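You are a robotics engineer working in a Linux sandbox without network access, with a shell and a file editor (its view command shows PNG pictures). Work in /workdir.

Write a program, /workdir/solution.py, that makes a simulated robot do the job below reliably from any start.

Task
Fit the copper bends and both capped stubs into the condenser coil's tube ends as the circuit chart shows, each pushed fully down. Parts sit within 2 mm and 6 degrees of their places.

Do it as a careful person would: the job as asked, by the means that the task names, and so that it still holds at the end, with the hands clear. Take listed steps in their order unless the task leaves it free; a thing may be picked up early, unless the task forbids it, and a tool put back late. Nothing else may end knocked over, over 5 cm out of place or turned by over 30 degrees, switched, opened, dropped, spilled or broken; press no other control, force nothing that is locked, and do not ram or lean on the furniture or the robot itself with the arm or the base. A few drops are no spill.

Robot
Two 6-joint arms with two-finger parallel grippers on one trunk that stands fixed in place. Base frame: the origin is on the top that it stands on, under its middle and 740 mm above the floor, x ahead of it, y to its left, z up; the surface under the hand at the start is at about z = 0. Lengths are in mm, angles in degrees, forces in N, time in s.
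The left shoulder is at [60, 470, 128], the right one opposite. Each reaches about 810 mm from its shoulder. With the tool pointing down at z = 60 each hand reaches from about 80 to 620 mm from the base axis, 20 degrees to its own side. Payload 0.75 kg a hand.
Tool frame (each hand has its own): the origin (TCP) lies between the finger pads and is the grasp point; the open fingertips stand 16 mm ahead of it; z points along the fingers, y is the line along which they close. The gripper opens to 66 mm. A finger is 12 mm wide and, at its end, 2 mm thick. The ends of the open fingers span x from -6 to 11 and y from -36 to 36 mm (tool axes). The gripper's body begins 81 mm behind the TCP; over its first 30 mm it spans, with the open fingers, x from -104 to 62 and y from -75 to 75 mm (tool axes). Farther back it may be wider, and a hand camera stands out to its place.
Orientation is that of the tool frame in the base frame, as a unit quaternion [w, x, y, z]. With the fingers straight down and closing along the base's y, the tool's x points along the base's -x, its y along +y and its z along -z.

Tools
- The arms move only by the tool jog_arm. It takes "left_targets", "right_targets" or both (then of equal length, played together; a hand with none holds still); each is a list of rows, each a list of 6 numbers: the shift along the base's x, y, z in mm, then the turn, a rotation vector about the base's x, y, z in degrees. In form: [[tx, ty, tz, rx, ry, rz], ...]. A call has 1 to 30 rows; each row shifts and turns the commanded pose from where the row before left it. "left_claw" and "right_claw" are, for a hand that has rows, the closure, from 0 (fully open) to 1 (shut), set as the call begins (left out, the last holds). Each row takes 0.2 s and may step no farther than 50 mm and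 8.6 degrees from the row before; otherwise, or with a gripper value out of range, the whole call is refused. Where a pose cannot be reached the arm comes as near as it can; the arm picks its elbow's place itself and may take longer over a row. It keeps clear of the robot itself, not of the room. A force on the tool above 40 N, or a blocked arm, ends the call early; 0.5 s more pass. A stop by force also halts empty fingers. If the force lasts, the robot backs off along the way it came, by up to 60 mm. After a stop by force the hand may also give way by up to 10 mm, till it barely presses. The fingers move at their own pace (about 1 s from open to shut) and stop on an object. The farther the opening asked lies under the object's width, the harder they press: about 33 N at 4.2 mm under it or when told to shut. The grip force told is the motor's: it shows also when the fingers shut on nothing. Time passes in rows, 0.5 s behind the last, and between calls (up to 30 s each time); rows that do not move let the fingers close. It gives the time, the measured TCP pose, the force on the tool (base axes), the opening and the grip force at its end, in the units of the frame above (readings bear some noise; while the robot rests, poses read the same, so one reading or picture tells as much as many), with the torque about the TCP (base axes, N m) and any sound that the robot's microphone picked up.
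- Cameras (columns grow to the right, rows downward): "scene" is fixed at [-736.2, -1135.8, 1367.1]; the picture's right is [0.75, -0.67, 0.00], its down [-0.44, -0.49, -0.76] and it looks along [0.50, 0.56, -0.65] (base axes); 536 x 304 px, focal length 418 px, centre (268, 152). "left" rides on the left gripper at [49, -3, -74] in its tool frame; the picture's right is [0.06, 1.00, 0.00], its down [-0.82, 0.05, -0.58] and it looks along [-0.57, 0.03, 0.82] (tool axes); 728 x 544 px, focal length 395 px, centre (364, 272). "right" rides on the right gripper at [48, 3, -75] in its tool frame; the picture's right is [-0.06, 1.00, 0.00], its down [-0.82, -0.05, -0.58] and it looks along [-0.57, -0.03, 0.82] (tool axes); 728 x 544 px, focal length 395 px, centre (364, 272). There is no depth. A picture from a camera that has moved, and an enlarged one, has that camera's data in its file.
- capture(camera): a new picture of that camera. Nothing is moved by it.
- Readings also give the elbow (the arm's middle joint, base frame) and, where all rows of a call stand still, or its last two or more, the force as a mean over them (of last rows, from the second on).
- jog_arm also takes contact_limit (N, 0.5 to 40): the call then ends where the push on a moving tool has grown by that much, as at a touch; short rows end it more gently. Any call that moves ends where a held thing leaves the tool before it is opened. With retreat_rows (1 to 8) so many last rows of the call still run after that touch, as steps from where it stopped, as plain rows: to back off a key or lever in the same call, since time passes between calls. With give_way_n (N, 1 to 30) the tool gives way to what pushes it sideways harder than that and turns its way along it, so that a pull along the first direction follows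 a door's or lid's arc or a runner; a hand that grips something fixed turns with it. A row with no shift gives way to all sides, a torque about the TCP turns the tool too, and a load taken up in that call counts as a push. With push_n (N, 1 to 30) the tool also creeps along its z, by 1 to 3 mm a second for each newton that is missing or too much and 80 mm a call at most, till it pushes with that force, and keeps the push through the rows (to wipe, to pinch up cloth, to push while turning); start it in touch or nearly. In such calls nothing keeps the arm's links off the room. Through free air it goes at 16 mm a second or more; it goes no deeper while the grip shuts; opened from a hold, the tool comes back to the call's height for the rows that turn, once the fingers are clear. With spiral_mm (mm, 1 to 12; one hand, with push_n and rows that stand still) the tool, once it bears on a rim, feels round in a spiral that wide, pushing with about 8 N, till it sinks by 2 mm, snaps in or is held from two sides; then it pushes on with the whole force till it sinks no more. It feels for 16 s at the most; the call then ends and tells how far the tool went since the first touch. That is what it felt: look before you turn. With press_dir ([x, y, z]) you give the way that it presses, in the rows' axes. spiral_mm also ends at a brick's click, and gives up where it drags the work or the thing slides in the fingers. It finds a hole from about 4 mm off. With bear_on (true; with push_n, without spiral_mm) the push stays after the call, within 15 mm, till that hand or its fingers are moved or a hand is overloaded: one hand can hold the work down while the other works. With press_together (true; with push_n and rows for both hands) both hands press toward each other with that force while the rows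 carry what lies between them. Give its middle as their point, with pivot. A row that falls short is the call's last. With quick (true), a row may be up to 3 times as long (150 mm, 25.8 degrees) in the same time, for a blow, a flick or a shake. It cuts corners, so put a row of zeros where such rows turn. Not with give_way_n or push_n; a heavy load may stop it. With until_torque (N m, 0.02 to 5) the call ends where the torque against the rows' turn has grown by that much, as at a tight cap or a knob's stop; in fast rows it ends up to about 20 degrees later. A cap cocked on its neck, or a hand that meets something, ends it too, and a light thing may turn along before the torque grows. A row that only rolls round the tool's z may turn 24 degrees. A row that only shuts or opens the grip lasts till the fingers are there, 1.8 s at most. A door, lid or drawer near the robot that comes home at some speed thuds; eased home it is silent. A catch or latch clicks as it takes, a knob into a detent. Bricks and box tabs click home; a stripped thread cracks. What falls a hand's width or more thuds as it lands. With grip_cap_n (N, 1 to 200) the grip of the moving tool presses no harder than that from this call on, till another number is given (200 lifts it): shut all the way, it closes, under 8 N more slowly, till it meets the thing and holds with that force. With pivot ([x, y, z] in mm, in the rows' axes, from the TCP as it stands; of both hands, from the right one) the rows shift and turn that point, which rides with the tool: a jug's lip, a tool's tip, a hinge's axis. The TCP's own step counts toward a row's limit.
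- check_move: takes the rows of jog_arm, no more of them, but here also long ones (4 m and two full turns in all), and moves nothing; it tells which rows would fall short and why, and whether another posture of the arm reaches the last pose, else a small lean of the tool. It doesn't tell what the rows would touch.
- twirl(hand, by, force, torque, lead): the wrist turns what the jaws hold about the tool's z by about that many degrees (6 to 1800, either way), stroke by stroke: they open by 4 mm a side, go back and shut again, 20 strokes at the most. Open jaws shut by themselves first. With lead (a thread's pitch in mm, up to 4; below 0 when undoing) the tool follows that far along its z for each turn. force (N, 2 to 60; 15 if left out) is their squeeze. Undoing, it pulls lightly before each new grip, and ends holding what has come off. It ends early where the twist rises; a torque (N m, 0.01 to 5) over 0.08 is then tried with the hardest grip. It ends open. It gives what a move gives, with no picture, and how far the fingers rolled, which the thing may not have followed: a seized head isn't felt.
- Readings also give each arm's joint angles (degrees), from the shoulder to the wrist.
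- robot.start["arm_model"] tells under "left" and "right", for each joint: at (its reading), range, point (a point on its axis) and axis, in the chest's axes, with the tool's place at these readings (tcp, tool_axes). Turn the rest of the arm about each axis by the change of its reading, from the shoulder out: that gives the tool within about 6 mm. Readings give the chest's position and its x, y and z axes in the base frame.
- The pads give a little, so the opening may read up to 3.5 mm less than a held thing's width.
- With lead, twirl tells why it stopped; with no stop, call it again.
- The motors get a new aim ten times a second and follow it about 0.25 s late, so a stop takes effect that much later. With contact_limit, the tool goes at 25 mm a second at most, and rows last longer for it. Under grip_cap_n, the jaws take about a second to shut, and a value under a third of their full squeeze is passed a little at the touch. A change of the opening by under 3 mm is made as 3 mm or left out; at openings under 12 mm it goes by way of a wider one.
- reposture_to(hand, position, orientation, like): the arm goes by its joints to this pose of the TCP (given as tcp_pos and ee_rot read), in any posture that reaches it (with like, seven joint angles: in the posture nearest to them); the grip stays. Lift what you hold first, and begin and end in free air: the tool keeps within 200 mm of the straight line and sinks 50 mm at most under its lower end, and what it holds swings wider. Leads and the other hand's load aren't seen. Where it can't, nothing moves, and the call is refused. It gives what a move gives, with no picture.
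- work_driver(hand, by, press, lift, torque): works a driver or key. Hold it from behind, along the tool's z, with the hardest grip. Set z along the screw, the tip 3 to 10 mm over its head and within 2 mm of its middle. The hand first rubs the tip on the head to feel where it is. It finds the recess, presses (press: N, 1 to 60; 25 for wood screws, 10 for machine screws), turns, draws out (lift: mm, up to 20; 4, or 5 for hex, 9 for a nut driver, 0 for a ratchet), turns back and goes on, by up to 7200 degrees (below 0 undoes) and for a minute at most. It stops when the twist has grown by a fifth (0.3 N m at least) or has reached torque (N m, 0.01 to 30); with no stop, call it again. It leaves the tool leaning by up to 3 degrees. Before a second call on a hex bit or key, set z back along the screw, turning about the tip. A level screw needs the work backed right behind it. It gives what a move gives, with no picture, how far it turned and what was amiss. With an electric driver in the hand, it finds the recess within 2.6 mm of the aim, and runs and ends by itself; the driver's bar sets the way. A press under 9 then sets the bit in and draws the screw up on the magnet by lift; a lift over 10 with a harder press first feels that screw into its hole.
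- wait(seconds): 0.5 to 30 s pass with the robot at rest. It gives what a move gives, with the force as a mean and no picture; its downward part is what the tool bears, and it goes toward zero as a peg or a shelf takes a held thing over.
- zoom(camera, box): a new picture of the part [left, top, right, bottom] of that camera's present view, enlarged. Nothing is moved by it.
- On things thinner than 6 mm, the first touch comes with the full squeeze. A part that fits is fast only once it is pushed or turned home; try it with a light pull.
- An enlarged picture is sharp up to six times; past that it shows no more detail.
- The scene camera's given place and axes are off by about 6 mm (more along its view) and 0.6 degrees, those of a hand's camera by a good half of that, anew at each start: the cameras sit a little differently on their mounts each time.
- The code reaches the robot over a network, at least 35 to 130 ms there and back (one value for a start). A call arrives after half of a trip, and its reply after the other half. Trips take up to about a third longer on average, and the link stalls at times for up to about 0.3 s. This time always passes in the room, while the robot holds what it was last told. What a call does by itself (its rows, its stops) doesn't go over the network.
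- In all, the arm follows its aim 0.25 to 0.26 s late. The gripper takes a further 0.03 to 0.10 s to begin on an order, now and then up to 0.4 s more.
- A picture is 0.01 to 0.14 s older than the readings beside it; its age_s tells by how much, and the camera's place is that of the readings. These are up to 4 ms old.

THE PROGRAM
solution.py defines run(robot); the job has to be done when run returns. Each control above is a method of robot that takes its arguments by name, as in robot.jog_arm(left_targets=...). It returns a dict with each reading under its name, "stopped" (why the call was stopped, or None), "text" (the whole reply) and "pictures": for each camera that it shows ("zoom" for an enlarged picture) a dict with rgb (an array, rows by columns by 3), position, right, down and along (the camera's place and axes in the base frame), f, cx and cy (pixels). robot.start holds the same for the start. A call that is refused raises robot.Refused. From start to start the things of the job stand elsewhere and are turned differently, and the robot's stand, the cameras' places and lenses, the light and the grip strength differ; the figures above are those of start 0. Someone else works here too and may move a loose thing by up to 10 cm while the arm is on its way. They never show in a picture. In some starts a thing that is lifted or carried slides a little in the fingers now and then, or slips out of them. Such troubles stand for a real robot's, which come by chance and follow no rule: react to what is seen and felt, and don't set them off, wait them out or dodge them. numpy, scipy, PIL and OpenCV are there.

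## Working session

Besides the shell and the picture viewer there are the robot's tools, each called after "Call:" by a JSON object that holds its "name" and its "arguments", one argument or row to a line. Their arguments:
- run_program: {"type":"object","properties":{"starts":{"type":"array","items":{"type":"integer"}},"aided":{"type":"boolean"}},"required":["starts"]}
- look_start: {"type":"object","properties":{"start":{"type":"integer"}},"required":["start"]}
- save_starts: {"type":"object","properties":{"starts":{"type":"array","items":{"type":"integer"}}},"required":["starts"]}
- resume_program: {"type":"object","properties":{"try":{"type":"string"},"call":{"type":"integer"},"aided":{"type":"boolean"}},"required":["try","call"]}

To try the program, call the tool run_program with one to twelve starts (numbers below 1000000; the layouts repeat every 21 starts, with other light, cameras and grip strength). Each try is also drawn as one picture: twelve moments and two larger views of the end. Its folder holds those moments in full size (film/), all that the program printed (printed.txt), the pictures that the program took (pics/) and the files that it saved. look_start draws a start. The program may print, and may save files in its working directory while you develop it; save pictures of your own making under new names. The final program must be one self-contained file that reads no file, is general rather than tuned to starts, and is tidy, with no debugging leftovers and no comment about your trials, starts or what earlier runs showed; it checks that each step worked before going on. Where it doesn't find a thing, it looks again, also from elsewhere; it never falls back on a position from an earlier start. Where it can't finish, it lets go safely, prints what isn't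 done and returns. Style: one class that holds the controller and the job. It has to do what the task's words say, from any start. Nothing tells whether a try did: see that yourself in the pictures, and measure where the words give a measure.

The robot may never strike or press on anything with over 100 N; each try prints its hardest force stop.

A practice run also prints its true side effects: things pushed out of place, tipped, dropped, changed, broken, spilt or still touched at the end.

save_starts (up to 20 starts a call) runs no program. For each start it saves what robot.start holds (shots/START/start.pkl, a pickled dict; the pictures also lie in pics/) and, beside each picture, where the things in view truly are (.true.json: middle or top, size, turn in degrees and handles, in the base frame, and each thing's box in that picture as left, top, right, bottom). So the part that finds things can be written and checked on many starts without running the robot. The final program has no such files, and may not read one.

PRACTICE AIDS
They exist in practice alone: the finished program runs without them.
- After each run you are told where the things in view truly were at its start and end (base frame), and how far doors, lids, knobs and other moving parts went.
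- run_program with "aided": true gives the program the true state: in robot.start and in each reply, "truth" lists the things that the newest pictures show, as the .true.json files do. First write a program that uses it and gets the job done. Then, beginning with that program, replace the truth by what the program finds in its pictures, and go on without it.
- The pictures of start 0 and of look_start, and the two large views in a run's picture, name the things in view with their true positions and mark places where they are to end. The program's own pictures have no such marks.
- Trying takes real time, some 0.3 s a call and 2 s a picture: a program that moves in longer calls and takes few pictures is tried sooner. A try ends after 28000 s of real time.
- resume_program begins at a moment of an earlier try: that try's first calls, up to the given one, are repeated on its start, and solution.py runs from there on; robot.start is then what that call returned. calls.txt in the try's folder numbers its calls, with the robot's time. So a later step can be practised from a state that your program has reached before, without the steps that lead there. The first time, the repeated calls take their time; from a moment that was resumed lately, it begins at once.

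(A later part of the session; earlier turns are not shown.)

```bash
cd /workdir && cat src/40_core.py
```

```text
class CoilFitter:
    """Drives both arms and does the job."""

    def __init__(self, robot):
        self.robot = robot
        self.state = dict(robot.start)
        chest = np.array(self.state["chest position"])
        self.arm = {h: arm_of(self.state["arm_model"][h], chest) for h in HANDS}
        self.mount = {h: inv(self.reading(h)) @ self.camera_of(self.state["pictures"][h]) for h in HANDS}
        self.lens = {h: self.lens_of(self.state["pictures"][h]) for h in HANDS}
        self.mount_shift = {h: np.zeros(3) for h in HANDS}
        self.play = {h: np.zeros(6) for h in HANDS}
        self.flaws = {h: np.zeros(len(ARM_SPREAD)) for h in HANDS}
        self.coil = self.coil_guess = pose([280, 0, COIL_TOP])
        self.sightings, self.slots, self.loose, self.held, self.not_found = [], [], [], None, 0
        self.room, self.out, self.dice = fixtures(self.coil), None, np.random.default_rng(0)
        self.doubt = np.diag(np.r_[ARM_SPREAD, ARM_SPREAD, COIL_SPREAD] ** 2)

    # ------------------------------------------------------------ readings and calibration

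    def call(self, name, **arguments):
        reply = getattr(self.robot, name)(**arguments)
        self.state.update({key: value for key, value in reply.items() if key != "pictures"})
        return reply

    @staticmethod
    def camera_of(picture):
        u, _, v = np.linalg.svd(np.array([picture["right"], picture["down"], picture["along"]]).T)
        return pose(picture["position"], u @ v)

    @staticmethod
    def lens_of(picture):
        return {"f": picture["f"], "centre": np.array([picture["cx"], picture["cy"]]) - 0.5,
                "size": np.array(picture["rgb"].shape[1::-1])}

    def reading(self, hand):
        """The tool pose as the motors tell it."""
        w, x, y, z = self.state[hand + "_ee_rot"]
        return pose(self.state[hand + "_tcp_pos"], Rotation.from_quat([x, y, z, w]).as_matrix())

    def joints(self, hand):
        return inverse(self.arm[hand], self.reading(hand))

    def true_pose(self, hand, q, flaws=None):
        """Where the tool really is at these joint readings."""
        flaws = self.flaws[hand] if flaws is None else flaws
        return shifted(forward(self.arm[hand], q + flaws[:6] + flaws[12:18] * q / 100)[0], flaws[18] * UP)

    def tool(self, hand):
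        return self.true_pose(hand, self.joints(hand))

    def joints_for(self, hand, T):
        """The joint readings at which the tool really is at T."""
        flaws = self.flaws[hand]
        return (inverse(self.arm[hand], shifted(T, -flaws[18] * UP)) - flaws[:6]) / (1 + flaws[12:18] / 100)

    def eye(self, hand):
        """The hand camera's real pose in the tool frame."""
        return nudge(shifted(self.mount[hand], self.mount_shift[hand]), self.flaws[hand][6:12])

    def camera_model(self, hand, q):
        """The camera's pose at these joint readings, how it changes with each calibration value, and its scatter."""
        flaws = self.flaws[hand]
        tool, points, axes = forward(self.arm[hand], q + flaws[:6] + flaws[12:18] * q / 100)
        camera, R = tool @ self.eye(hand), tool[:3, :3]
        by_joint = np.vstack([np.radians(np.cross(axes, camera[:3, 3] - points)).T, axes.T])
        jacobian, at = np.zeros((6, len(self.doubt))), HANDS.index(hand) * len(flaws)
        jacobian[:, at:at + len(flaws)] = np.c_[by_joint, np.kron(np.eye(2), R), by_joint * q / 100, np.eye(6)[2]]
        jacobian[:2, -3:-1] = -np.eye(2)
        jacobian[:, -1] = -np.r_[np.radians(np.cross(UP, camera[:3, 3] - self.coil[:3, 3])), UP]
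        scatter = by_joint @ by_joint.T * 0.06 ** 2 + np.diag([0.25] * 3 + [0.08] * 3) ** 2
        return shifted(camera, flaws[18] * UP), jacobian, scatter

    def calibrate(self):
        """Fits both arms' flaws and the coil's place to all sightings of the coil."""
        prior = np.diag(1 / np.r_[ARM_SPREAD, ARM_SPREAD, COIL_SPREAD] ** 2)
        for _ in range(3):
            values = np.r_[self.flaws["left"], self.flaws["right"], gap(self.coil, self.coil_guess)[[0, 1, 5]]]
            normal, pull = prior.copy(), -prior @ values
            for seen in self.sightings:
                camera, jacobian, scatter = self.camera_model(seen.hand, seen.q)
                error, weight = gap(self.coil @ seen.camera, camera), np.linalg.inv(seen.noise + scatter)
                if len(self.sightings) > 8 and seen is not self.sightings[-1]:
                    weight /= 1 + error @ weight @ error / 30
                normal += jacobian.T @ weight @ jacobian
                pull += jacobian.T @ weight @ error
            self.doubt = np.linalg.inv(normal)
            values += self.doubt @ pull
            self.flaws = dict(zip(HANDS, values[:-3].reshape(2, -1)))
            self.coil = nudge(self.coil_guess, np.r_[values[-3:-1], 0, 0, 0, values[-1]])
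        self.room = fixtures(self.coil)

    # ------------------------------------------------------------ moving

    def send(self, hand, rows, **options):
        """Sends rows to an arm. Tells whether all of them were carried out."""
        try:
            reply = self.call("jog_arm", **{hand + "_targets": np.round(rows, 4).tolist()}, **options)
        except self.robot.Refused:
            return False
        return not reply["stopped"] and "out of reach" not in reply["text"]

    def jog(self, hand, path, rest=0):
        """Takes the joints along a path of readings, making up for their play. Tells whether nothing stopped them."""
        arm, before = self.arm[hand], self.joints(hand)
        aim, last, play, rows = before, before, self.play[hand], []
        for q in path:
            wanted = np.where(abs(q - last) > 0.04, np.sign(q - last) * JOINT_PLAY, play)
            following = aim + (q - last) + (wanted - play)
            row = gap(forward(arm, following)[0], forward(arm, aim)[0])
            pieces = 1 + int(max(np.linalg.norm(row[:3]) / 49, np.linalg.norm(row[3:]) / 8.4))
            rows += [row / pieces] * pieces
            aim, last, play = following, q, wanted
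        rows += [np.zeros(6)] * rest
        if not all(self.send(hand, rows[at:at + 30]) for at in range(0, len(rows), 30)):
            self.play[hand] = np.zeros(6)
            return False
        self.play[hand] = np.clip(self.play[hand] + aim - self.joints(hand), -JOINT_PLAY, JOINT_PLAY)
        return True

    def straight(self, hand, T, step=20):
        """Joint readings along the straight way from the tool's pose to T."""
        start = self.tool(hand)
        twist = gap(T, start)
        count = int(np.ceil(max(np.linalg.norm(twist[:3]) / step, np.linalg.norm(twist[3:]) / 6, 1e-3)))
        return [self.joints_for(hand, nudge(start, twist * k / count)) for k in range(1, count + 1)]

    def swing(self, hand, first, last, step=32):
        """Joint readings along the even way from one posture to another."""
        arm, count = self.arm[hand], 8
        ways = [forward(arm, first + (last - first) * k / count)[0] for k in range(count + 1)]
        steps = np.array([gap(b, a) for a, b in zip(ways, ways[1:])]) * count
        count = int(np.ceil(max(np.linalg.norm(steps[:, :3], axis=1).max() / step,
                                np.linalg.norm(steps[:, 3:], axis=1).max() / step * 4.6, 1e-3)))
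        return [first + (last - first) * k / count for k in range(1, count + 1)]

    def posture(self, hand, T):
        """The joint readings for T if the arm can take them with ease, else None."""
        q, limits = self.joints_for(hand, T), self.arm[hand].limits
        easy = q[2] > 22 and q[4] > 20 and abs(q[3]) < 110
        return q if easy and (q > limits[:, 0] + 6).all() and (q < limits[:, 1] - 6).all() else None

    def things(self, skip=None):
        """The loose and the fitted parts as balls."""
        poses = [(item.part, item.pose) for item in self.loose if item is not skip]
        poses += [(slot.part, self.place_of(slot)) for slot in self.slots if slot.filled and slot is not skip]
        return np.concatenate([np.zeros((0, 4))] + [part_balls(*each) for each in poses])

    def arm_balls(self, hand, q, width):
        elbow, wrist = forward(self.arm[hand], q + self.flaws[hand][:6])[1][2:4]
        balls = moved(self.true_pose(hand, q), gripper_balls(width))
        return np.r_[balls, with_radius(np.linspace(elbow, wrist, 8), 36)]

    def own_room(self, hand, q):
        """How far the gripper is from where the robot won't take it: near its own upper arm and the arm's base."""
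        (tool, points, _), shoulder = forward(self.arm[hand], q), self.arm[hand].shoulder
        balls = moved(tool, gripper_balls(66))
        to_base = np.maximum(np.linalg.norm(balls[:, :2] - shoulder[:2], axis=1) - 112, balls[:, 2] - 80)
        return (np.minimum(rod_distance(balls[:, :3], shoulder, points[2], 78), to_base) - balls[:, 3]).min()

    def clearance(self, hand, q, width, things, held=None):
        """The least distance between the arm at these joint readings, with what it holds, and anything else."""
        balls, own = self.arm_balls(hand, q, width), self.own_room(hand, q)
        if held is not None:
            balls = np.r_[balls, part_balls(held.part, self.true_pose(hand, q) @ held.pose)]
        height = balls[:, 2] - balls[:, 3]
        height += 4 * ((balls[:, 3] < 0.5) & (height > -0.5))
        return min(2 * own, height.min(), (distance_to(self.room, balls[:, :3], things, False) - balls[:, 3]).min())

    def route(self, hand, goal, held):
        """Postures through which the arm can swing to the goal and stay clear of everything."""
        start, width, other = self.joints(hand), int(self.state[hand + "_width"]), without(HANDS, hand)[0]
        things = np.r_[self.things(held), self.arm_balls(other, self.joints(other), 66)[::3] + [0, 0, 0, 15]]
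        ends = [(self.true_pose(hand, q), self.clearance(hand, q, width, things, held)) for q in (start, goal)]

        def clear(q):
            at = self.true_pose(hand, q)[:3, 3]
            need = min([TRAVEL_ROOM] + [room - 2 + 0.1 * np.linalg.norm(at - T[:3, 3]) for T, room in ends])
            return self.clearance(hand, q, width, things, held) >= need

        nodes = [start, goal]
        for (T, _), q in zip(ends, (start, goal)):
            inward = unit((self.arm[hand].shoulder - T[:3, 3]) * [1, 1, 0])
            nodes += [self.posture(hand, shifted(T, rise * UP + pull * inward))
                      for rise, pull in ((50, 0), (110, 0), (190, 0), (110, 70), (220, 110), (150, -80))]
            nodes += [self.posture(hand, T @ pose(-90 * UP))]
            nodes += [np.r_[heading * SIDE[hand], -5, 85, 0, 100, q[5]] for heading in (-15, -50)]
        nodes = [q for q in nodes if q is not None]
        queue, done = [(0.0, [0])], set()
        while queue:
            length, way = heapq.heappop(queue)
            here = way[-1]
            if here in done or (here and not all(map(clear, self.swing(hand, nodes[way[-2]], nodes[here], 14)))):
                continue
            if here == 1:
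                return [nodes[k] for k in way[1:]]
            done.add(here)
            for k in set(range(len(nodes))) - done:
                heapq.heappush(queue, (length + 8 + np.linalg.norm((nodes[k] - nodes[here]) * [2, 2, 2, 1, 1, 0.5]),
                                       way + [k]))
        return None

    def travel(self, hand, T, held=None):
        """Takes the tool to T by a free way, the other arm parked first. Tells whether it got there."""
        other, goal = without(HANDS, hand)[0], self.joints_for(hand, T)
        if self.out == other:
            self.park(other)
        self.out = hand
        way = self.route(hand, goal, held)
        if way is None and self.tool(hand)[2, 3] < 240:
            self.shift(hand, HOVER * UP)
            way = self.route(hand, goal, held)
        if way is None:
            return False
        path, last = [], self.joints(hand)
        for q in way:
            path += self.swing(hand, last, q) + [q]
            last = q
        if not self.jog(hand, path, rest=1):
            return False
        miss = gap(self.tool(hand), T)
        return np.linalg.norm(miss[:3]) < 30 and np.linalg.norm(miss[3:]) < 10

    @staticmethod
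    def parked(hand):
        return pose([250, SIDE[hand] * 420, 300]) @ DOWN

    def park(self, hand):
        self.out = None
        parked = self.travel(hand, self.parked(hand))
        self.out = None
        return parked

    def shift(self, hand, way):
        return self.jog(hand, self.straight(hand, shifted(self.tool(hand), way), 10), rest=1)

    def reach(self, hand, T, point, within, step=8):
        """Goes straight to T and corrects the pose till this point of the tool is so near its place, or is held up.

        Height counts less. Tells whether the point came near enough to go on."""
        for _ in range(5):
            if not self.jog(hand, self.straight(hand, T, step), rest=1):
                return False
            miss = (apply(self.tool(hand), point) - apply(T, point)) * [1, 1, 0.4]
            if np.linalg.norm(miss) < within or (miss[2] > 0.4 and self.state[hand + "_force"][2] > 11):
                break
        return np.linalg.norm(miss) < within + 2

    def line_up(self, hand, T, point):
        """Lowers the tool to T in short steps that also correct it sideways, so that the joints' play stays taken up."""
        going = self.reach(hand, shifted(T, 14 * UP), point, 2)
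        for _ in range(6):
            miss = apply(self.tool(hand), point) - apply(T, point)
            if not going or miss[2] < 2:
                break
            going = self.jog(hand, self.straight(hand, shifted(T, max(0, miss[2] - 4.5) * UP)), rest=1)
        return going and np.linalg.norm(miss[:2]) < 3

    def press(self, hand, force, sideways=np.zeros((8, 3))):
        """Lowers the tool till it pushes down with this force, while it makes these sideways steps."""
        self.send(hand, np.c_[sideways, 0 * sideways], push_n=force, press_dir=[0, 0, -1])
        self.play[hand] = np.zeros(6)

    def grip(self, hand, width):
        """Opens or shuts the fingers to this width."""
        self.send(hand, np.zeros((1, 6)), **{hand + "_claw": 1 - width / 66})

    # ------------------------------------------------------------ looking

    def look(self, hand, box=None):
        """A picture from a hand's camera, placed by the calibration."""
        if box is None:
            picture = self.call("capture", camera=hand)["pictures"][hand]
        else:
            picture = self.call("zoom", camera=hand, box=box)["pictures"]["zoom"]
        q = inverse(self.arm[hand], self.camera_of(picture) @ inv(self.mount[hand]))
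        view = Record(hand=hand, q=q, rgb=picture["rgb"], colours=colours(picture["rgb"]), **self.lens_of(picture),
                      camera=self.camera_model(hand, q)[0], eye=self.eye(hand), width=self.state[hand + "_width"])
        view.free = beside_fingers(view)
        return view

    def look_at(self, hand, points, border=20):
        """An enlarged picture that shows these points with so many mm around them."""
        view = Record(camera=self.tool(hand) @ self.eye(hand), **self.lens[hand])
        pixels, size = project(view, points), view.size
        half = np.ptp(pixels, axis=0) / 2 + border * view.f / max(depth(view, points).min(), 40)
        half = size / 2 * np.clip((2 * half / size).max(), 0.25, 0.9)
        middle = np.clip((pixels.max(0) + pixels.min(0)) / 2, half, size - half)
        return self.look(hand, [int(value) for value in np.r_[middle - half, middle + half]])

    def sight_fingers(self, hand, views):
        """Places the hand's camera by the open fingers, which stay dark in all of these views."""
        view = Record(camera=self.mount[hand], **self.lens[hand])
        self.mount_shift[hand] = camera_shift(view, np.max([v.colours[..., 0] for v in views], 0))

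    def match_grid(self, view, span):
        """Lays the grid of tube ends over the copper blobs of a view. Gives the coil's pose as seen, or None."""
        blobs, middles = blob_centres(copper_mask(view)), apply(self.coil, ENDS - 7 * UP)
        best, eye = (3, None), view.camera[:3, 3]
        if len(blobs) < 4:
            return None
        for rise in (-15, 0, 15):
            spots = on_level(view, blobs, middles[0, 2] + rise)[:, :2]
            for yaw in range(-9, 10, 3):
                T = nudge(self.coil, np.array([0, 0, rise, 0, 0, yaw]))
                grid = apply(T, ENDS - 7 * UP)
                for shift in (spots[:, None] - grid[:, :2]).reshape(-1, 2):
                    if (abs(shift) < span).all():
                        moved = grid + np.r_[shift, 0]
                        near = np.linalg.norm(moved[:, None, :2] - spots, axis=2).min(1)
                        shown = in_picture(view, moved, 20) & sample(view.free, project(view, moved))
                        score = np.exp(-0.5 * (near / 5) ** 2).sum() - (shown & (near > 14)).sum()
                        if score > best[0]:
                            best = (score, shifted(T, np.r_[shift, 0]))
        start, total = best[1], np.zeros(6)
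        if start is None:
            return None
        prior = np.diag(1 / np.array([15, 15, 15, 4, 4, 4]) ** 2)
        for scale in (4, 4, 4, 2, 2, 2):
            middles = apply(nudge(start, total, eye), ENDS - 7 * UP)
            pixels, size = project(view, middles), depth(view, middles)[:, None] / view.f
            errors = (blobs[np.linalg.norm(pixels[:, None] - blobs, axis=2).argmin(1)] - pixels) * size
            near = np.linalg.norm(errors, axis=1)
            weight = np.repeat((near < 12) * in_picture(view, middles, 15) / (1 + (near / scale) ** 2) / 2, 2)
            jacobian = np.array([((project(view, apply(nudge(start, total + d, eye), ENDS - 7 * UP)) - pixels)
                                  * size).ravel() / 0.01 for d in np.eye(6) * 0.01]).T
            total += np.linalg.solve(jacobian.T @ (jacobian * weight[:, None]) + prior,
                                     jacobian.T @ (weight * errors.ravel()) - prior @ total)
        return nudge(start, total, eye)

    def sight_coil(self, view, span=None, covers=(), ends=np.arange(20)):
        """Finds the coil in a view, places the view's camera by it and adds that to the calibration."""
        _, jacobian, scatter = self.camera_model(view.hand, view.q)
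        doubt = jacobian @ self.doubt @ jacobian.T + scatter
        start = self.coil if span is None else self.match_grid(view, span)
        if start is None:
            return False
        spread = np.linalg.inv(4 * doubt) if span is None else [10, 10, 10, 3, 3, 3]
        result = fit(view, lambda eye: coil_outline(eye, ends), start, spread, view.camera[:3, 3],
                     (3, 2, 1, 0.8), covers, lenient=False)
        if result is None or result.length < 45 or result.share < 0.5:
            return False
        camera = inv(result.pose) @ view.camera
        noise = np.linalg.inv(result.information + np.diag(1 / np.array([30, 30, 30, 10, 10, 10]) ** 2))
        error = gap(self.coil @ camera, view.camera)
        view.fit, view.chi = result, error @ np.linalg.solve(doubt + noise, error)
        if view.chi > 60:
            return False
        self.sightings.append(Record(hand=view.hand, q=view.q, camera=camera, noise=noise))
        self.calibrate()
        model = self.camera_model(view.hand, view.q)[0]
        view.camera = nudge(model, scatter @ np.linalg.solve(scatter + noise, gap(self.coil @ camera, model)))
        return True
```

```bash
cd /workdir && cat src/60_plan.py src/70_handle.py src/80_job.py src/90_run.py
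```

```text
    # ------------------------------------------------------------ planning

    def place_of(self, slot):
        """The pose of the part that sits fully down in a slot."""
        ends = ENDS[list(slot.ends)]
        along = ends[0] - ends[-1]
        return self.coil @ pose(ends.mean(0) - SEAT * UP) @ turn(z=np.degrees(np.arctan2(along[1], along[0])))

    def effort(self, hand, T, width, things):
        """How awkward it is to bring the tool to T and away again; infinite where it can't be done."""
        postures = []
        for way in (T, shifted(T, HOVER * UP), T @ pose(-HOVER * UP), T @ pose(-15 * UP)):
            postures.append(self.posture(hand, way))
            if postures[-1] is None:
                return np.inf
        room = np.inf
        for q in postures:
            room = min(room, self.clearance(hand, q, width, things))
            if room < -2.5:
                return np.inf
        return 3 * max(0, 1 - room / 6) ** 2 + max(0, 45 - postures[1][2]) / 10 + max(0, abs(postures[0][5]) - 140) / 20

    def seating(self, hand, slot, tool):
        """The effort and the pose of the easiest way to seat a part that the tool holds so (in the part's frame)."""
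        things, width = self.things(slot), 22 if slot.part.span else 26
        goals = [self.place_of(slot) @ turn(z=yaw) for yaw in slot.part.yaws]
        return min(((self.effort(hand, goal @ tool, width, things)
                     + 0.3 * (goal @ tool)[1, 0] * np.sign((goal[1, 3] - self.coil[1, 3])), goal) for goal in goals),
                   key=lambda option: option[0])

    def stages(self, item, slot):
        """Free places to set a part down for a better hold, with what it will cost to go on from each."""
        part, things, here = item.part, self.things(item), item.pose[:3, 3]
        grid = np.stack(np.meshgrid(np.arange(-340, 60, 22), np.arange(-396, 400, 22), -COIL_TOP), -1).reshape(-1, 3)
        spots = apply(self.coil, grid)
        room = distance_to(self.room, spots + 30 * UP, things, floor=False)
        spots = spots[room > 22][np.argsort((np.linalg.norm(spots - here, axis=1) / 8 - np.minimum(room, 60))[room > 22])]
        plain = [grasp for grasp in part.grasps if grasp.cost < 0.5]
        takers = [(hand, grasp) for hand in HANDS for grasp in plain if self.seating(hand, slot, grasp.tool)[0] < 4]
        raisers = [(hand, grasp) for hand in HANDS for grasp in part.grasps if grasp.raises]
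        levels = [(6, turn(), 1, takers), (14, turn(), 1, list(itertools.product(HANDS, plain))),
                  (20, turn(x=90) @ pose([0, 7, -part.height / 2]), 6, raisers)]
        return Record(spots=spots, things=things, levels=levels, part=part, known={})

    def staging(self, hand, stages, tool, opening, limit=np.inf):
        """The cost and the pose of the best way to set down a part that the tool holds so."""
        part, things = stages.part, stages.things
        for level, (cost, attitude, leeway, next_holds) in enumerate(stages.levels):
            best, good = (np.inf, None), 0
            flips = [attitude @ turn(z=yaw) for yaw in (0, 180)]
            dips = [max(0, -lowest(moved(T @ tool, gripper_balls(opening)))) for T in flips]
            flips = [shifted(T, dip * UP) for T, dip in zip(flips, dips) if dip <= leeway]
            for (index, spot), yaw, T in itertools.product(enumerate(stages.spots), range(0, 360, 30), flips):
                if cost >= limit or good > 12 or best[0] < cost + 0.5:
                    break
                P = pose(spot) @ turn(z=yaw) @ T
                if self.posture(hand, P @ tool) is None:
                    continue
                if (level, index, yaw) not in stages.known:
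                    free = distance_to(self.room, apply(P, part.line[::3]), things, floor=False).min() > TUBE + 6
                    stages.known[level, index, yaw] = free and (next_holds is None or any(
                        self.effort(other, P @ grasp.tool, grasp.opening, things) < 2.2 for other, grasp in next_holds))
                if stages.known[level, index, yaw]:
                    effort = cost + self.effort(hand, P @ tool, opening, things)
                    good += effort < np.inf
                    best = (effort, P) if effort < best[0] else best
            if best[1] is not None:
                return best
        return np.inf, None

    def plan(self, item, slot):
        """The hand and the grasp that get a loose part into its slot, or nearer to it, most easily."""
        things, options, best = self.things(item), [], (np.inf, None)
        for grasp, hand in itertools.product(item.part.grasps, HANDS):
            T, lift = gripping_pose(item, grasp)
            if T[2, 2] < -0.5 and lift < 3 and grasp.cost + 6 * (not grasp.straight) < best[0]:
                cost = grasp.cost + self.effort(hand, T, grasp.opening, things) - 0.5 * T[2, 2] + lift
                cost += min(item.failures, 3) * self.dice.uniform(0, 1.5)
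                if cost < np.inf:
                    options.append((cost, hand, grasp))
                if grasp.straight and cost < best[0]:
                    total = cost + self.seating(hand, slot, grasp.tool)[0]
                    best = (total, Record(hand=hand, grasp=grasp, direct=True)) if total < best[0] else best
        stages = None
        for cost, hand, grasp in sorted(options, key=lambda option: option[0] - 8 * option[2].raises)[:24]:
            if cost + 6 < best[0]:
                stages = stages or self.stages(item, slot)
                total = cost + self.staging(hand, stages, grasp.tool, grasp.opening, best[0] - cost)[0]
                best = (total, Record(hand=hand, grasp=grasp, direct=False)) if total < best[0] else best
        return best

    # ------------------------------------------------------------ handling

    def let_go(self, hand, opening):
        """Opens the fingers and draws them back."""
        self.grip(hand, opening)
        self.held = None
        self.shift(hand, -HOVER * self.tool(hand)[:3, 2])

    def holding(self):
        return self.held is not None and -5.5 < self.state[self.held.hand + "_width"] - self.held.grasp.width < 3

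    def see_hold(self):
        """Finds how the part sits in the fingers. Tells whether that is sure."""
        held, part, tool = self.held, self.held.part, self.tool(self.held.hand)
        view = self.look_at(held.hand, apply(tool @ held.pose, part.line), 16)
        R, pinch = np.kron(np.eye(2), tool[:3, :3]), apply(tool, [FINGER_MIDDLE, 0, 8])
        prior, best = R @ np.diag(1 / np.array([2.5, 0.8, 2.5, 4, 4, 3]) ** 2) @ R.T, None
        for drop, swing in itertools.product((0, 4, 8, -4), (0, 6, -6, 13, -13, 21, -21, 32, -32)):
            guess = nudge(tool @ held.pose, np.r_[-drop * UP, swing * tool[:3, 1]], pinch)
            result = fit(view, lambda eye: part_outline(eye, part), guess, prior, pinch, (3, 2, 1.2, 0.7))
            if result is not None and (best is None or result.length * result.share > best.length * best.share + 3):
                best = result
            if best is not None and best.share > 0.93 and best.length > 66 and swing < -6:
                break
        if best is None or best.share < SURE:
            return False
        held.pose = inv(view.camera @ inv(view.eye)) @ best.pose
        return best.length * best.share > 48

    def pick(self, item, hand, grasp):
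        """Takes a loose part up. Tells whether the hand holds it."""
        part = item.part
        self.grip(hand, grasp.opening)
        if not self.travel(hand, item.pose @ grasp.tool @ pose(-HOVER * UP)):
            return False
        view = self.look_at(hand, apply(item.pose, part.line))
        found = self.refine(view, part, item.pose, [4, 4, 3, 1.5, 1.5, 3], (5, 3, 2, 1.2, 0.7), self.things(item))
        if found is None or found.share < SURE:
            return False
        item.pose = found.pose
        T = gripping_pose(item, grasp)[0]
        there = self.reach(hand, T @ pose(-18 * UP), TIP, 2) and self.reach(hand, T, TIP, 1.2, 5)
        held_up = self.tool(hand)[2, 3] - T[2, 3]
        if not there and 0 < held_up < 3 and self.shift(hand, -10 * T[:3, 2]):
            there = self.reach(hand, shifted(T, (held_up + 0.5) * UP), TIP, 1.2, 5)
        if there:
            self.grip(hand, 0)
            in_hand = inv(self.tool(hand)) @ item.pose
            centred = shifted(in_hand, apply(in_hand @ grasp.tool, TIP) * [0, -1, 0])
            self.held = Record(hand=hand, item=item, part=part, pose=centred, grasp=grasp)
        if not self.holding():
            self.let_go(hand, grasp.opening)
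            return False
        self.loose = without(self.loose, item)
        self.shift(hand, HOVER * UP)
        return True

    def carry(self, goal):
        """Brings the held part above the goal. Tells whether it got there."""
        held = self.held
        return self.holding() and self.travel(held.hand, shifted(goal, HOVER * UP) @ inv(held.pose), held) and self.holding()

    def put_down(self, slot):
        """Sets the held part on the table, so that it can be taken anew; failing that, on what is below it."""
        held, hand, item = self.held, self.held.hand, self.held.item
        self.see_hold()
        stages, hanging = self.stages(item, slot), pose(R=(DOWN @ held.pose)[:3, :3])
        stages.levels.append((30, shifted(hanging, -underside(held.part, hanging) * UP), np.inf, None))
        for _ in range(3):
            goal = self.staging(hand, stages, inv(held.pose), held.grasp.opening)[1]
            if goal is not None and self.carry(goal):
                self.see_hold()
                self.reach(hand, shifted(goal, 7 * UP) @ inv(held.pose), held.pose[:3, 3], 2)
                break
        for _ in range(5):
            if not self.holding():
                return
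            self.press(hand, 3)
            if self.state[hand + "_force"][2] > 2 or underside(held.part, self.tool(hand) @ held.pose) < 1:
                break
        item.pose, item.quality, item.staged = self.tool(hand) @ held.pose, 0.3, True
        self.loose.append(item)
        self.shift(hand, 2 * UP)
        self.let_go(hand, held.grasp.opening)

    def push_in(self, goal):
        """Pushes the held part down into the tube ends, wiggling it where it sticks. Tells whether it went in."""
        hand, tips = self.held.hand, self.held.pose[:3, 3]
        miss = np.zeros(3)
        for force, wiggle in ((5, 0), (6, 1.5), (7, 2.5), (10, 3)):
            way = np.r_[np.zeros((2, 3)), np.tile(wiggle * circle(6), (2 if wiggle else 1, 1)), np.zeros((2, 3))]
            self.press(hand, force, np.diff(way - miss * [1, 1, 0], axis=0, prepend=0))
            miss = apply(self.tool(hand), tips) - goal[:3, 3]
            if miss[2] < 3:
                self.press(hand, 10, np.zeros((4, 3)))
                return True
            if not self.holding() or miss[2] > SEAT - 1 and (wiggle or np.linalg.norm(miss[:2]) > 2.5):
                break
        return False

    def insert(self, slot):
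        """Puts the held part into its slot and lets go. Tells whether it is in there."""
        held, hand = self.held, self.held.hand
        effort, goal = self.seating(hand, slot, inv(held.pose))
        if effort == np.inf or not self.carry(goal):
            return False
        covers = np.r_[self.things(), part_balls(held.part, self.tool(hand) @ held.pose)]
        self.sight_coil(self.look(hand), covers=covers)
        goal = min((self.place_of(slot) @ turn(z=yaw) for yaw in slot.part.yaws),
                   key=lambda option: np.linalg.norm(gap(option, goal)))
        for attempt in range(4):
            if not (self.holding() and self.see_hold()):
                return False
            T, aside = goal @ inv(held.pose), np.r_[self.dice.normal(0, 0.5, 2), 0] * (attempt > 1)
            if self.effort(hand, T, 22, self.things()) == np.inf:
                return False
            if self.line_up(hand, shifted(T, aside + (SEAT + 3) * UP), held.pose[:3, 3]) and self.push_in(goal):
                if self.standing_proud(hand, slot) < 5 or attempt == 3:
                    self.shift(hand, 4 * UP)
                    self.let_go(hand, 22 if held.part.span else 26)
                    return True
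            if self.holding():
                self.shift(hand, (goal[2, 3] + HOVER - (self.tool(hand) @ held.pose)[2, 3]) * UP)
        return False

    def standing_proud(self, hand, slot):
        """How far the part in a slot stands above its place as the hand sees it now; infinite if it isn't there."""
        part, place = slot.part, self.place_of(slot)
        view = self.look_at(hand, apply(place, part.line))
        results = [fit(view, lambda eye: part_outline(eye, part, SEAT + 1 - rise), shifted(place, rise * UP),
                       [1, 1, 3, 2, 2, 1], middle_of(part, place), (3, 2, 1.2, 0.7), self.things(slot))
                   for rise in (0, 4, 8)]
        best = max((result for result in results if result is not None and result.share > SURE),
                   key=lambda result: result.length * result.share, default=None)
        return np.inf if best is None else middle_of(part, best.pose)[2] - middle_of(part, place)[2]

    def press_home(self, slot):
        """Presses on the part in a slot with the shut fingers. Tells whether its top is then felt at its place."""
        things, top, proud = self.things(slot), self.place_of(slot) @ pose(slot.part.height * UP), np.inf
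        options = []
        for hand, lean, yaw in itertools.product(HANDS, (0, 7, 14), range(0, 360, 45)):
            outward = unit((top[:3, 3] - self.arm[hand].shoulder) * [1, 1, 0])
            T = nudge(top, np.r_[0, 0, 0, lean * np.cross(outward, UP)]) @ turn(z=yaw) @ DOWN @ pose(-TIP)
            cost = lean / 7 + 2 * (yaw % 180 != 90) + np.linalg.norm(gap(T, self.tool(hand))[3:]) / 300
            options.append((cost + (hand != self.out) + self.effort(hand, T, 0, things), hand, T))
        effort, hand, T = min(options, key=lambda option: option[0])
        if effort == np.inf or not self.travel(hand, shifted(T, HOVER * UP)):
            return False
        self.grip(hand, 0)
        if self.line_up(hand, shifted(T, 8 * UP), TIP):
            for force in (8, 20, 30):
                self.press(hand, force)
                proud = apply(self.tool(hand), TIP)[2] - top[2, 3]
                if proud < (FULLY_DOWN if force > 8 else -FULLY_DOWN):
                    break
        self.shift(hand, HOVER * UP)
        return abs(proud) < FULLY_DOWN


    # ------------------------------------------------------------ the job

    def hands_for(self, T):
        return sorted(HANDS, key=lambda hand: -SIDE[hand] * T[1, 3] - 120 * (hand == self.out))

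    def is_filled(self, slot):
        """Looks whether a slot's part stands in it, from a second side if the first doesn't show it."""
        place = self.place_of(slot)
        points = apply(place, slot.part.line[slot.part.line[:, 2] > 28][::4])
        return any(self.look_over(hand, points, place[:3, 1]) and self.standing_proud(hand, slot) < np.inf
                   for hand in np.repeat(self.hands_for(place), [2, 1]).tolist())

    def finish(self, slot, seen=False):
        """Makes sure that a slot's part is there, and presses it fully down."""
        slot.filled = True
        for _ in range(3):
            slot.filled = seen or self.is_filled(slot)
            slot.down, seen = slot.filled and self.press_home(slot), False
            if slot.down or not slot.filled:
                return

    def look_for_dropped(self, slot):
        """Looks below the hand for a part that has slipped out of it."""
        held, self.held = self.held, None
        spot = (self.tool(held.hand) @ held.pose)[:3, 3]
        self.grip(held.hand, 66)
        if np.linalg.norm((spot - self.place_of(slot)[:3, 3])[:2]) < 10:
            self.finish(slot)
        if not slot.filled:
            self.look_over(held.hand, np.array([[*spot[:2], 30]]))

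    def fill(self, slot):
        """Fits a part into a slot, by way of the table where it has to be taken anew."""
        for _ in range(14):
            if slot.filled:
                return
            if self.missing() > self.not_found or not any(item.part is slot.part for item in self.loose):
                self.survey()
            items, self.not_found = [item for item in self.loose if item.part is slot.part], self.missing()
            if not items:
                return
            item = min(items, key=lambda item: 200 * (item.failures // 2) - item.pose[1, 3] - 1000 * item.staged)
            item.staged = False
            way = self.inspect(item, self.hands_for(item.pose)) and self.plan(item, slot)[1]
            if not (way and self.pick(item, way.hand, way.grasp)):
                item.failures += 1
            elif way.direct and self.insert(slot):
                self.finish(slot, self.standing_proud(way.hand, slot) < np.inf)
            elif self.holding():
                self.put_down(slot)
            if self.held:
                self.look_for_dropped(slot)

    def do_job(self):
        if not self.get_bearings():
            print("Not done: the coil wasn't found, so nothing is fitted.")
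        elif not self.read_chart():
            print("Not done: the circuit chart couldn't be read, so nothing is fitted.")
        for slot in self.slots * 3:
            self.fill(slot)
        if self.out:
            self.park(self.out)
        for slot in self.slots:
            if not slot.down:
                ends = " and ".join(f"{'back' if end > 9 else 'front'} {end % 10 + 1}" for end in slot.ends)
                print(f"Not done: the {slot.part.name} at {ends} isn't {'fully down' if slot.filled else 'fitted'}.")


def run(robot):
    CoilFitter(robot).do_job()
```

```bash
cd /workdir && grep -E "insert|home|plan" runs/015_start50/log.txt | cut -c1-150; grep -n "(7, 8)" -A14 runs/015_start50/log.txt | cut -c1-220 | head -40; cat dev_base.py e5.py
```

```text
63 130s plan (10, 1) 0.3 left g0.0 w13 direct=True 0s
87 167s insert True (10, 1)
98 184s  home True 8N[-1.0, -0.6, 0.7]F12 20N[0.2, -2.9, 1.0]F25
102 188s plan (11, 12) 0.8 left g0.0 w13 direct=True 0s
127 226s insert True (11, 12)
138 242s  home True 8N[1.2, 1.5, 0.5]F10 20N[1.4, 1.4, 0.3]F25
142 248s plan (2, 3) 9.3 left g2.5 w51 direct=False 4s
166 293s plan (2, 3) 0.9 left g0.0 w13 direct=True 0s
187 323s insert True (2, 3)
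197 338s  home True 8N[-1.4, -0.1, 0.7]F9 20N[-0.8, -0.3, 0.6]F25
201 343s plan (13, 4) 11.9 left g5.5 w13 direct=False 3s
229 397s plan (13, 4) 0.3 left g0.0 w13 direct=True 0s
252 430s insert True (13, 4)
263 447s  home True 8N[0.3, -0.1, 0.8]F13 20N[1.2, -1.1, 0.7]F24
267 452s plan (5, 15) 25.6 right g4.0 w13 direct=False 5s
294 509s plan (5, 15) 13.3 right g2.5 w51 direct=False 6s
301 531s plan (5, 15) 10.1 left g2.5 w51 direct=False 5s
315 553s plan (5, 15) 9.9 left g2.5 w51 direct=False 4s
339 595s plan (5, 15) 1.3 left g0.6 w13 direct=True 0s
363 632s insert True (5, 15)
375 650s  home True 8N[-1.0, -2.1, 0.7]F11 20N[-1.4, -3.7, 0.6]F26
380 660s plan (16, 17) 0.8 right g0.0 w13 direct=True 0s
404 692s insert True (16, 17)
415 709s  home True 8N[-0.4, 0.4, 0.0]F12 20N[-0.2, 0.6, 0.1]F26
419 714s plan (7, 8) 0.7 right g0.0 w13 direct=True 0s
442 747s insert True (7, 8)
453 763s  home True 8N[2.0, -0.0, 0.5]F9 20N[2.5, 0.2, 0.3]F26
457 769s plan (18, 9) 0.6 right g0.0 w13 direct=True 0s
478 800s insert True (18, 9)
489 817s  home True 8N[-0.1, 0.1, 0.4]F9 20N[-0.0, 0.0, 0.4]F24
493 822s plan (14, 6) 0.7 right g0.0 w13 direct=True 0s
513 852s insert True (14, 6)
524 869s  home True 8N[-0.5, 0.0, 0.6]F14 20N[-0.6, 0.1, 0.7]F27
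529 880s plan (0,) 0.2 left g0.0 w16 direct=True 0s
553 918s insert True (0,)
564 936s  home True 8N[0.2, 0.8, 0.4]F8 20N[2.0, -0.1, 0.4]F24
569 947s plan (19,) 0.2 right g0.0 w16 direct=True 0s
593 985s insert True (19,)
605 1000s  home True 8N[0.3, 0.6, -0.4]F13 20N[1.6, 2.2, -0.4]F27
2:31 59s chart True [(10, 1), (11, 12), (2, 3), (13, 4), (5, 15), (16, 17), (7, 8), (18, 9), (14, 6), (0,), (19,)]
3-59 124s  ADDED blue [329.6, 114.8, 32.0]y0t0 0.66 
4-59 124s survey missing 0 red s[118.1, -259.4, 42.0]y0t0 cross[167.5, -254.9, 43.0]y90t0 short[38.3, -127.2, 21.5]y160t0 short[92.6, -216.2, 21.5]y20t0 blue [115.5, 263.8, 42.0]y0t0 short[160.7, 3.6, 6.4]y-168t90 short[
5-63 130s inspect True short[10.5, 280.4, 21.5]y63t1 v63 n3 [(172, 0.99)] best[(172, 1.0)] TRUE[11.0, 278.0, 22.0]y62t0
6-63 130s plan (10, 1) 0.3 left g0.0 w13 direct=True 0s
7-71 144s pick True short[11.8, 281.0, 21.1]y63t0 v66 n1 [(112, 0.99)] best[(112, 0.99)] w 11.4 [0.1, -0.0, 0.3, 0.1, -0.1, 0.6]
8-75 153s  hold True [0.7, 0.0, 2.6, -0.1, 1.3, -0.2] v75 n5 [(82, 0.97)] best[(83, 0.99)] short[279.1, 152.3, 177.2]y-149t2 TRUE[279.0, 149.0, 176.0]y-150t3
9-83 163s  push True [2.2, 0.3, 14.3] 5N[0.9, -0.7, 1.0]F16 10N[0.8, -0.8, 1.0]F11
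10-84 163s  proud 0.78 v84 n3 [(47, 0.98)] best[(67, 1.0)] TRUE[280.0, 152.0, 147.0]y-150t1
11-87 167s insert True (10, 1)
12-88 167s  proud 1.04 v88 n3 [(79, 0.97)] best[(102, 1.0)] TRUE[280.0, 153.0, 147.0]y-150t0
13-98 184s  home True 8N[-1.0, -0.6, 0.7]F12 20N[0.2, -2.9, 1.0]F25
14-102 188s inspect True short[163.7, 193.2, 31.7]y38t0 v102 n3 [(140, 0.99)] best[(140, 0.99)] TRUE[163.0, 191.0, 32.0]y-143t0
15-102 188s plan (11, 12) 0.8 left g0.0 w13 direct=True 0s
16-113 204s pick True short[164.2, 194.4, 31.1]y38t1 v105 n1 [(116, 0.97)] best[(116, 0.97)] w 11.4 [-0.4, 0.1, -0.6, -0.2, 0.1, -0.2]
--
103:419 714s plan (7, 8) 0.7 right g0.0 w13 direct=True 0s
104-428 728s pick True short[89.2, -215.2, 28.1]y-162t16 v422 n1 [(118, 1.0)] best[(118, 1.0)] w 10.9 [0.3, 0.2, -1.2, -0.4, 0.0, 0.0]
105-431 734s  hold True [1.3, 0.0, -3.6, 0.9, 1.3, -0.1] v431 n5 [(75, 0.99)] best[(78, 0.99)] short[264.5, -100.7, 182.0]y-90t4 TRUE[262.0, -104.0, 181.0]y89t4
106-438 743s  push True [-0.7, 0.9, 16.1] 5N[1.1, 0.7, 0.9]F16 10N[1.2, 0.7, 0.8]F13
107-439 743s  proud 1.38 v439 n3 [(40, 1.0)] best[(56, 0.98)] TRUE[264.0, -104.0, 147.0]y90t4
108:442 747s insert True (7, 8)
109-443 747s  proud 0.73 v443 n3 [(77, 0.98)] best[(96, 0.96)] TRUE[263.0, -105.0, 147.0]y90t0
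110-453 763s  home True 8N[2.0, -0.0, 0.5]F9 20N[2.5, 0.2, 0.3]F26
111-457 769s inspect True short[250.1, -398.4, 21.8]y50t0 v457 n3 [(149, 0.98)] best[(148, 0.99)] TRUE[246.0, -401.0, 22.0]y-131t0
112-457 769s plan (18, 9) 0.6 right g0.0 w13 direct=True 0s
113-464 782s pick True short[249.4, -397.8, 21.8]y50t0 v460 n1 [(115, 0.98)] best[(115, 0.98)] w 11.4 [0.7, -0.1, -0.0, 0.2, 0.3, -0.1]
114-467 787s  hold True [2.4, 0.3, 2.3, 0.2, 3.2, 0.1] v467 n5 [(86, 0.98)] best[(87, 0.97)] short[286.5, -150.9, 177.8]y30t4 TRUE[284.0, -155.0, 177.0]y-150t5
115-474 796s  push True [-1.2, -1.4, 11.5] 5N[-0.2, 0.2, 0.5]F5 10N[0.1, 0.5, 0.5]F16
116-475 796s  proud 0.9 v475 n3 [(44, 0.84)] best[(67, 0.98)] TRUE[280.0, -152.0, 147.0]y-150t0
117-478 800s insert True (18, 9)
118-479 800s  proud 0.69 v479 n3 [(78, 0.98)] best[(97, 0.99)] TRUE[280.0, -152.0, 147.0]y-150t0
119-489 817s  home True 8N[-0.1, 0.1, 0.4]F9 20N[-0.0, 0.0, 0.4]F24
120-493 822s inspect True cross[167.7, -254.9, 43.5]y90t1 v493 n3 [(172, 0.88)] best[(182, 0.9)] TRUE[164.0, -258.0, 43.0]y-90t0
121-493 822s plan (14, 6) 0.7 right g0.0 w13 direct=True 0s
122-500 835s pick True cross[167.3, -254.0, 43.1]y90t1 v496 n1 [(155, 0.95)] best[(155, 0.95)] w 9.4 [-0.2, -0.3, -1.7, 0.4, -0.2, -0.1]

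import pickle, time, sys, traceback, builtins
np.set_printoptions(precision=2, suppress=True, linewidth=220)
_LOG = []
def say(*a):
    s = ' '.join(str(x) for x in a); _LOG.append(s)
class Dev(CoilFitter):
    def __init__(self, robot):
        self.n = 0; self.views = []; self.calls = []; self.start_truth = robot.start.get('truth')
        super().__init__(robot)
    def call(self, name, **kw):
        try: r = super().call(name, **kw)
        except self.robot.Refused as e: say(self.n,'REFUSED',name,e); raise
        self.n += 1
        self.calls.append((name, kw, {k: v for k, v in r.items() if k not in ('pictures', 'truth')}))
        if r.get('stopped'): say(self.n, 'STOP', r['stopped'][:150])
        return r
    def look(self, hand, *a, **k):
        v = super().look(hand, *a, **k); v.n = self.n; v.state = {k: x for k, x in self.state.items() if k not in ('pictures', 'arm_model', 'text')}
        self.views.append(v)
        if len(self.views)>12:
            for k in ('rgb','colours','free'): vars(self.views[-13]).pop(k,None)
        return v
    def save(self):
        vs = []
        for v in self.views:
            d = {k: x for k, x in vars(v).items() if k not in ('rgb', 'colours', 'free', 'fit')}
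            vs.append(d)
        keep = {k: x for k, x in vars(self).items() if k not in ('robot', 'views', 'state')}
        keep['state'] = {k: x for k, x in self.state.items() if k != 'pictures'}
        pickle.dump(dict(views=vs, me=keep), open('dev.pkl', 'wb'))
        open('log.txt', 'w').write('\n'.join(_LOG) + '\n')
def run(robot):
    me = Exp(robot)
    try: me.main()
    except Exception: say(traceback.format_exc()); print(traceback.format_exc()[-700:])
    me.save()
def show(part,T): return f"{part.name[:5]}{middle_of(part,T).round(1).tolist()}y{np.degrees(np.arctan2(T[1,0],T[0,0])):.0f}t{angle_between(T[:3,2],UP):.0f}"
def r1(a): return np.round(a,1).tolist()
_fit=fit
def fit(view,outline,T,*a,**k):
    r=_fit(view,outline,T,*a,**k); view.fits=getattr(view,'fits',[])+[r and (int(r.length),round(float(r.share),2))]; return r
class Exp(Dev):
    def call(self,name,**kw):
        r=super().call(name,**kw)
        if 'out of reach' in r['text']: self.note(' OUT OF REACH',[l for l in r['text'].split('\n') if 'out of reach' in l])
        return r
    def fits(self):
        f=getattr(self.views[-1],'fits',[]); g=sorted([x for x in f if x],key=lambda x:-x[0]*x[1]); return f"v{self.views[-1].n} n{len(f)} {f[:1]} best{g[:1]}"
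    def truth(self,near):
        return ' '.join(f"TRUE{t['centre']}y{t['yaw']:.0f}t{t['tilt']}" for t in self.state.get('truth') or [] if np.linalg.norm(np.array(t['centre'])-near)<30)
    def note(self,*a): say(self.n,f"{self.state['time_s']:.0f}s",*a)
    def mark(self,part,T): self.views[-1].parts=[(part.name,T)]
    def get_bearings(self):
        r=super().get_bearings(); self.note('bearings',r,len(self.sightings),r1(self.coil[:3,3]),r1(self.flaws['left'][:12]),r1(self.flaws['right'][:12])); return r
    def survey(self,*a):
        super().survey(*a); self.note('survey missing',self.missing(),' '.join(show(i.part,i.pose) for i in self.loose))
    def inspect(self,item,hands):
        r=super().inspect(item,hands); self.mark(item.part,item.pose); self.note('inspect',r,show(item.part,item.pose),self.fits(),self.truth(middle_of(item.part,item.pose))); return r
    def plan(self,item,slot):
        t=time.time(); c,p=super().plan(item,slot); self.note('plan',slot.ends,round(c,1),p and f"{p.hand} g{p.grasp.cost:.1f} w{p.grasp.width:.0f} direct={p.direct}",f'{time.time()-t:.0f}s'); return c,p
    def pick(self,item,hand,grasp):
        r=super().pick(item,hand,grasp); self.mark(item.part,item.pose); self.note('pick',r,show(item.part,item.pose),self.fits(),'w',self.state[hand+'_width'],r and r1(gap(self.held.pose,inv(grasp.tool)))); return r
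    def see_hold(self):
        held=self.held; b=held.pose; r=super().see_hold(); T=self.tool(held.hand)@held.pose; self.mark(held.part,T); self.note(' hold',r,r1(gap(held.pose,b)),self.fits(),show(held.part,T),self.truth(middle_of(held.part,T))); return r
    def travel(self,hand,T,held=None):
        r=super().travel(hand,T,held)
        if not r: self.note(' TRAVEL FAILED',hand,r1(T[:3,3]),r1(gap(self.tool(hand),T)))
        return r
    def reach(self,hand,T,point,*a):
        r=super().reach(hand,T,point,*a)
        if not r: self.note(' REACH FAILED',hand,r1(T[:3,3]),r1(gap(self.tool(hand),T)))
        return r
    def sight_coil(self,view,*a,**k):
        r=super().sight_coil(view,*a,**k)
        if not r or view.chi>15: self.note(' coil',r,getattr(view,'chi',None),getattr(view,'fits',None))
        return r
    def push_in(self,goal):
        self.goal=goal; self.tr=[r1(apply(self.tool(self.held.hand),self.held.pose[:3,3])-goal[:3,3])]; r=super().push_in(goal); self.note(' push',r,*self.tr); self.goal=None; return r
    def press(self,hand,force,*a,**k):
        P=self.held.pose[:3,3] if self.held else [FINGER_MIDDLE,0,FINGERTIP]; b=apply(self.tool(hand),P); super().press(hand,force,*a,**k); e=apply(self.tool(hand),P)
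        if getattr(self,'goal',None) is not None: self.tr.append(f"{force}N{r1(e-self.goal[:3,3])}F{self.state[hand+'_force'][2]:.0f}")
        elif getattr(self,'hp',None) is not None: self.hp.append(f"{force}N{r1(e-self.top)}F{self.state[hand+'_force'][2]:.0f}")
        else: self.note(' press',force,'from',r1(b),'to',r1(e),'F',self.state[hand+'_force'],'w',self.state[hand+'_width'])
    def put_down(self,slot):
        item=self.held.item; super().put_down(slot); self.note('put_down',show(item.part,item.pose))
    def insert(self,slot):
        r=super().insert(slot); self.note('insert',r,slot.ends); return r
    def look_for_dropped(self,slot):
        self.note('DROPPED at',r1((self.tool(self.held.hand)@self.held.pose)[:3,3])); super().look_for_dropped(slot); self.note('after drop missing',self.missing())
    def standing_proud(self,hand,slot):
        r=super().standing_proud(hand,slot); self.mark(slot.part,self.place_of(slot)); self.note(' proud',round(r,2),self.fits(),self.truth(middle_of(slot.part,self.place_of(slot)))); return r
    def main(self): self.do_job(); self.note('END',[s.ends for s in self.slots if not s.down])
    def press_home(self,slot):
        self.hp=[]; c=middle_of(slot.part,self.place_of(slot)); self.top=self.place_of(slot)[:3,3]+slot.part.height*UP; r=super().press_home(slot); self.note(' home',r,*self.hp); self.hp=None; return r
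    def read_chart(self):
        r=super().read_chart(); self.note('chart',r,[s.ends for s in self.slots]); return r
    def update_parts(self,view):
        b=list(self.loose); super().update_parts(view)
        for i in b:
            if not any(i is o for o in self.loose): self.note(' REMOVED',show(i.part,i.pose),self.truth(middle_of(i.part,i.pose)))
        for i in self.loose:
            if not any(i is o for o in b) and (self.n>70 or not self.truth(middle_of(i.part,i.pose))): self.note(' ADDED',show(i.part,i.pose),round(i.quality,2),self.truth(middle_of(i.part,i.pose)))
    def line_up(self,hand,T,point):
        r=super().line_up(hand,T,point)
        if not r: self.note(' LINEUP FAILED',hand,r1(gap(self.tool(hand),T)))
        return r
```

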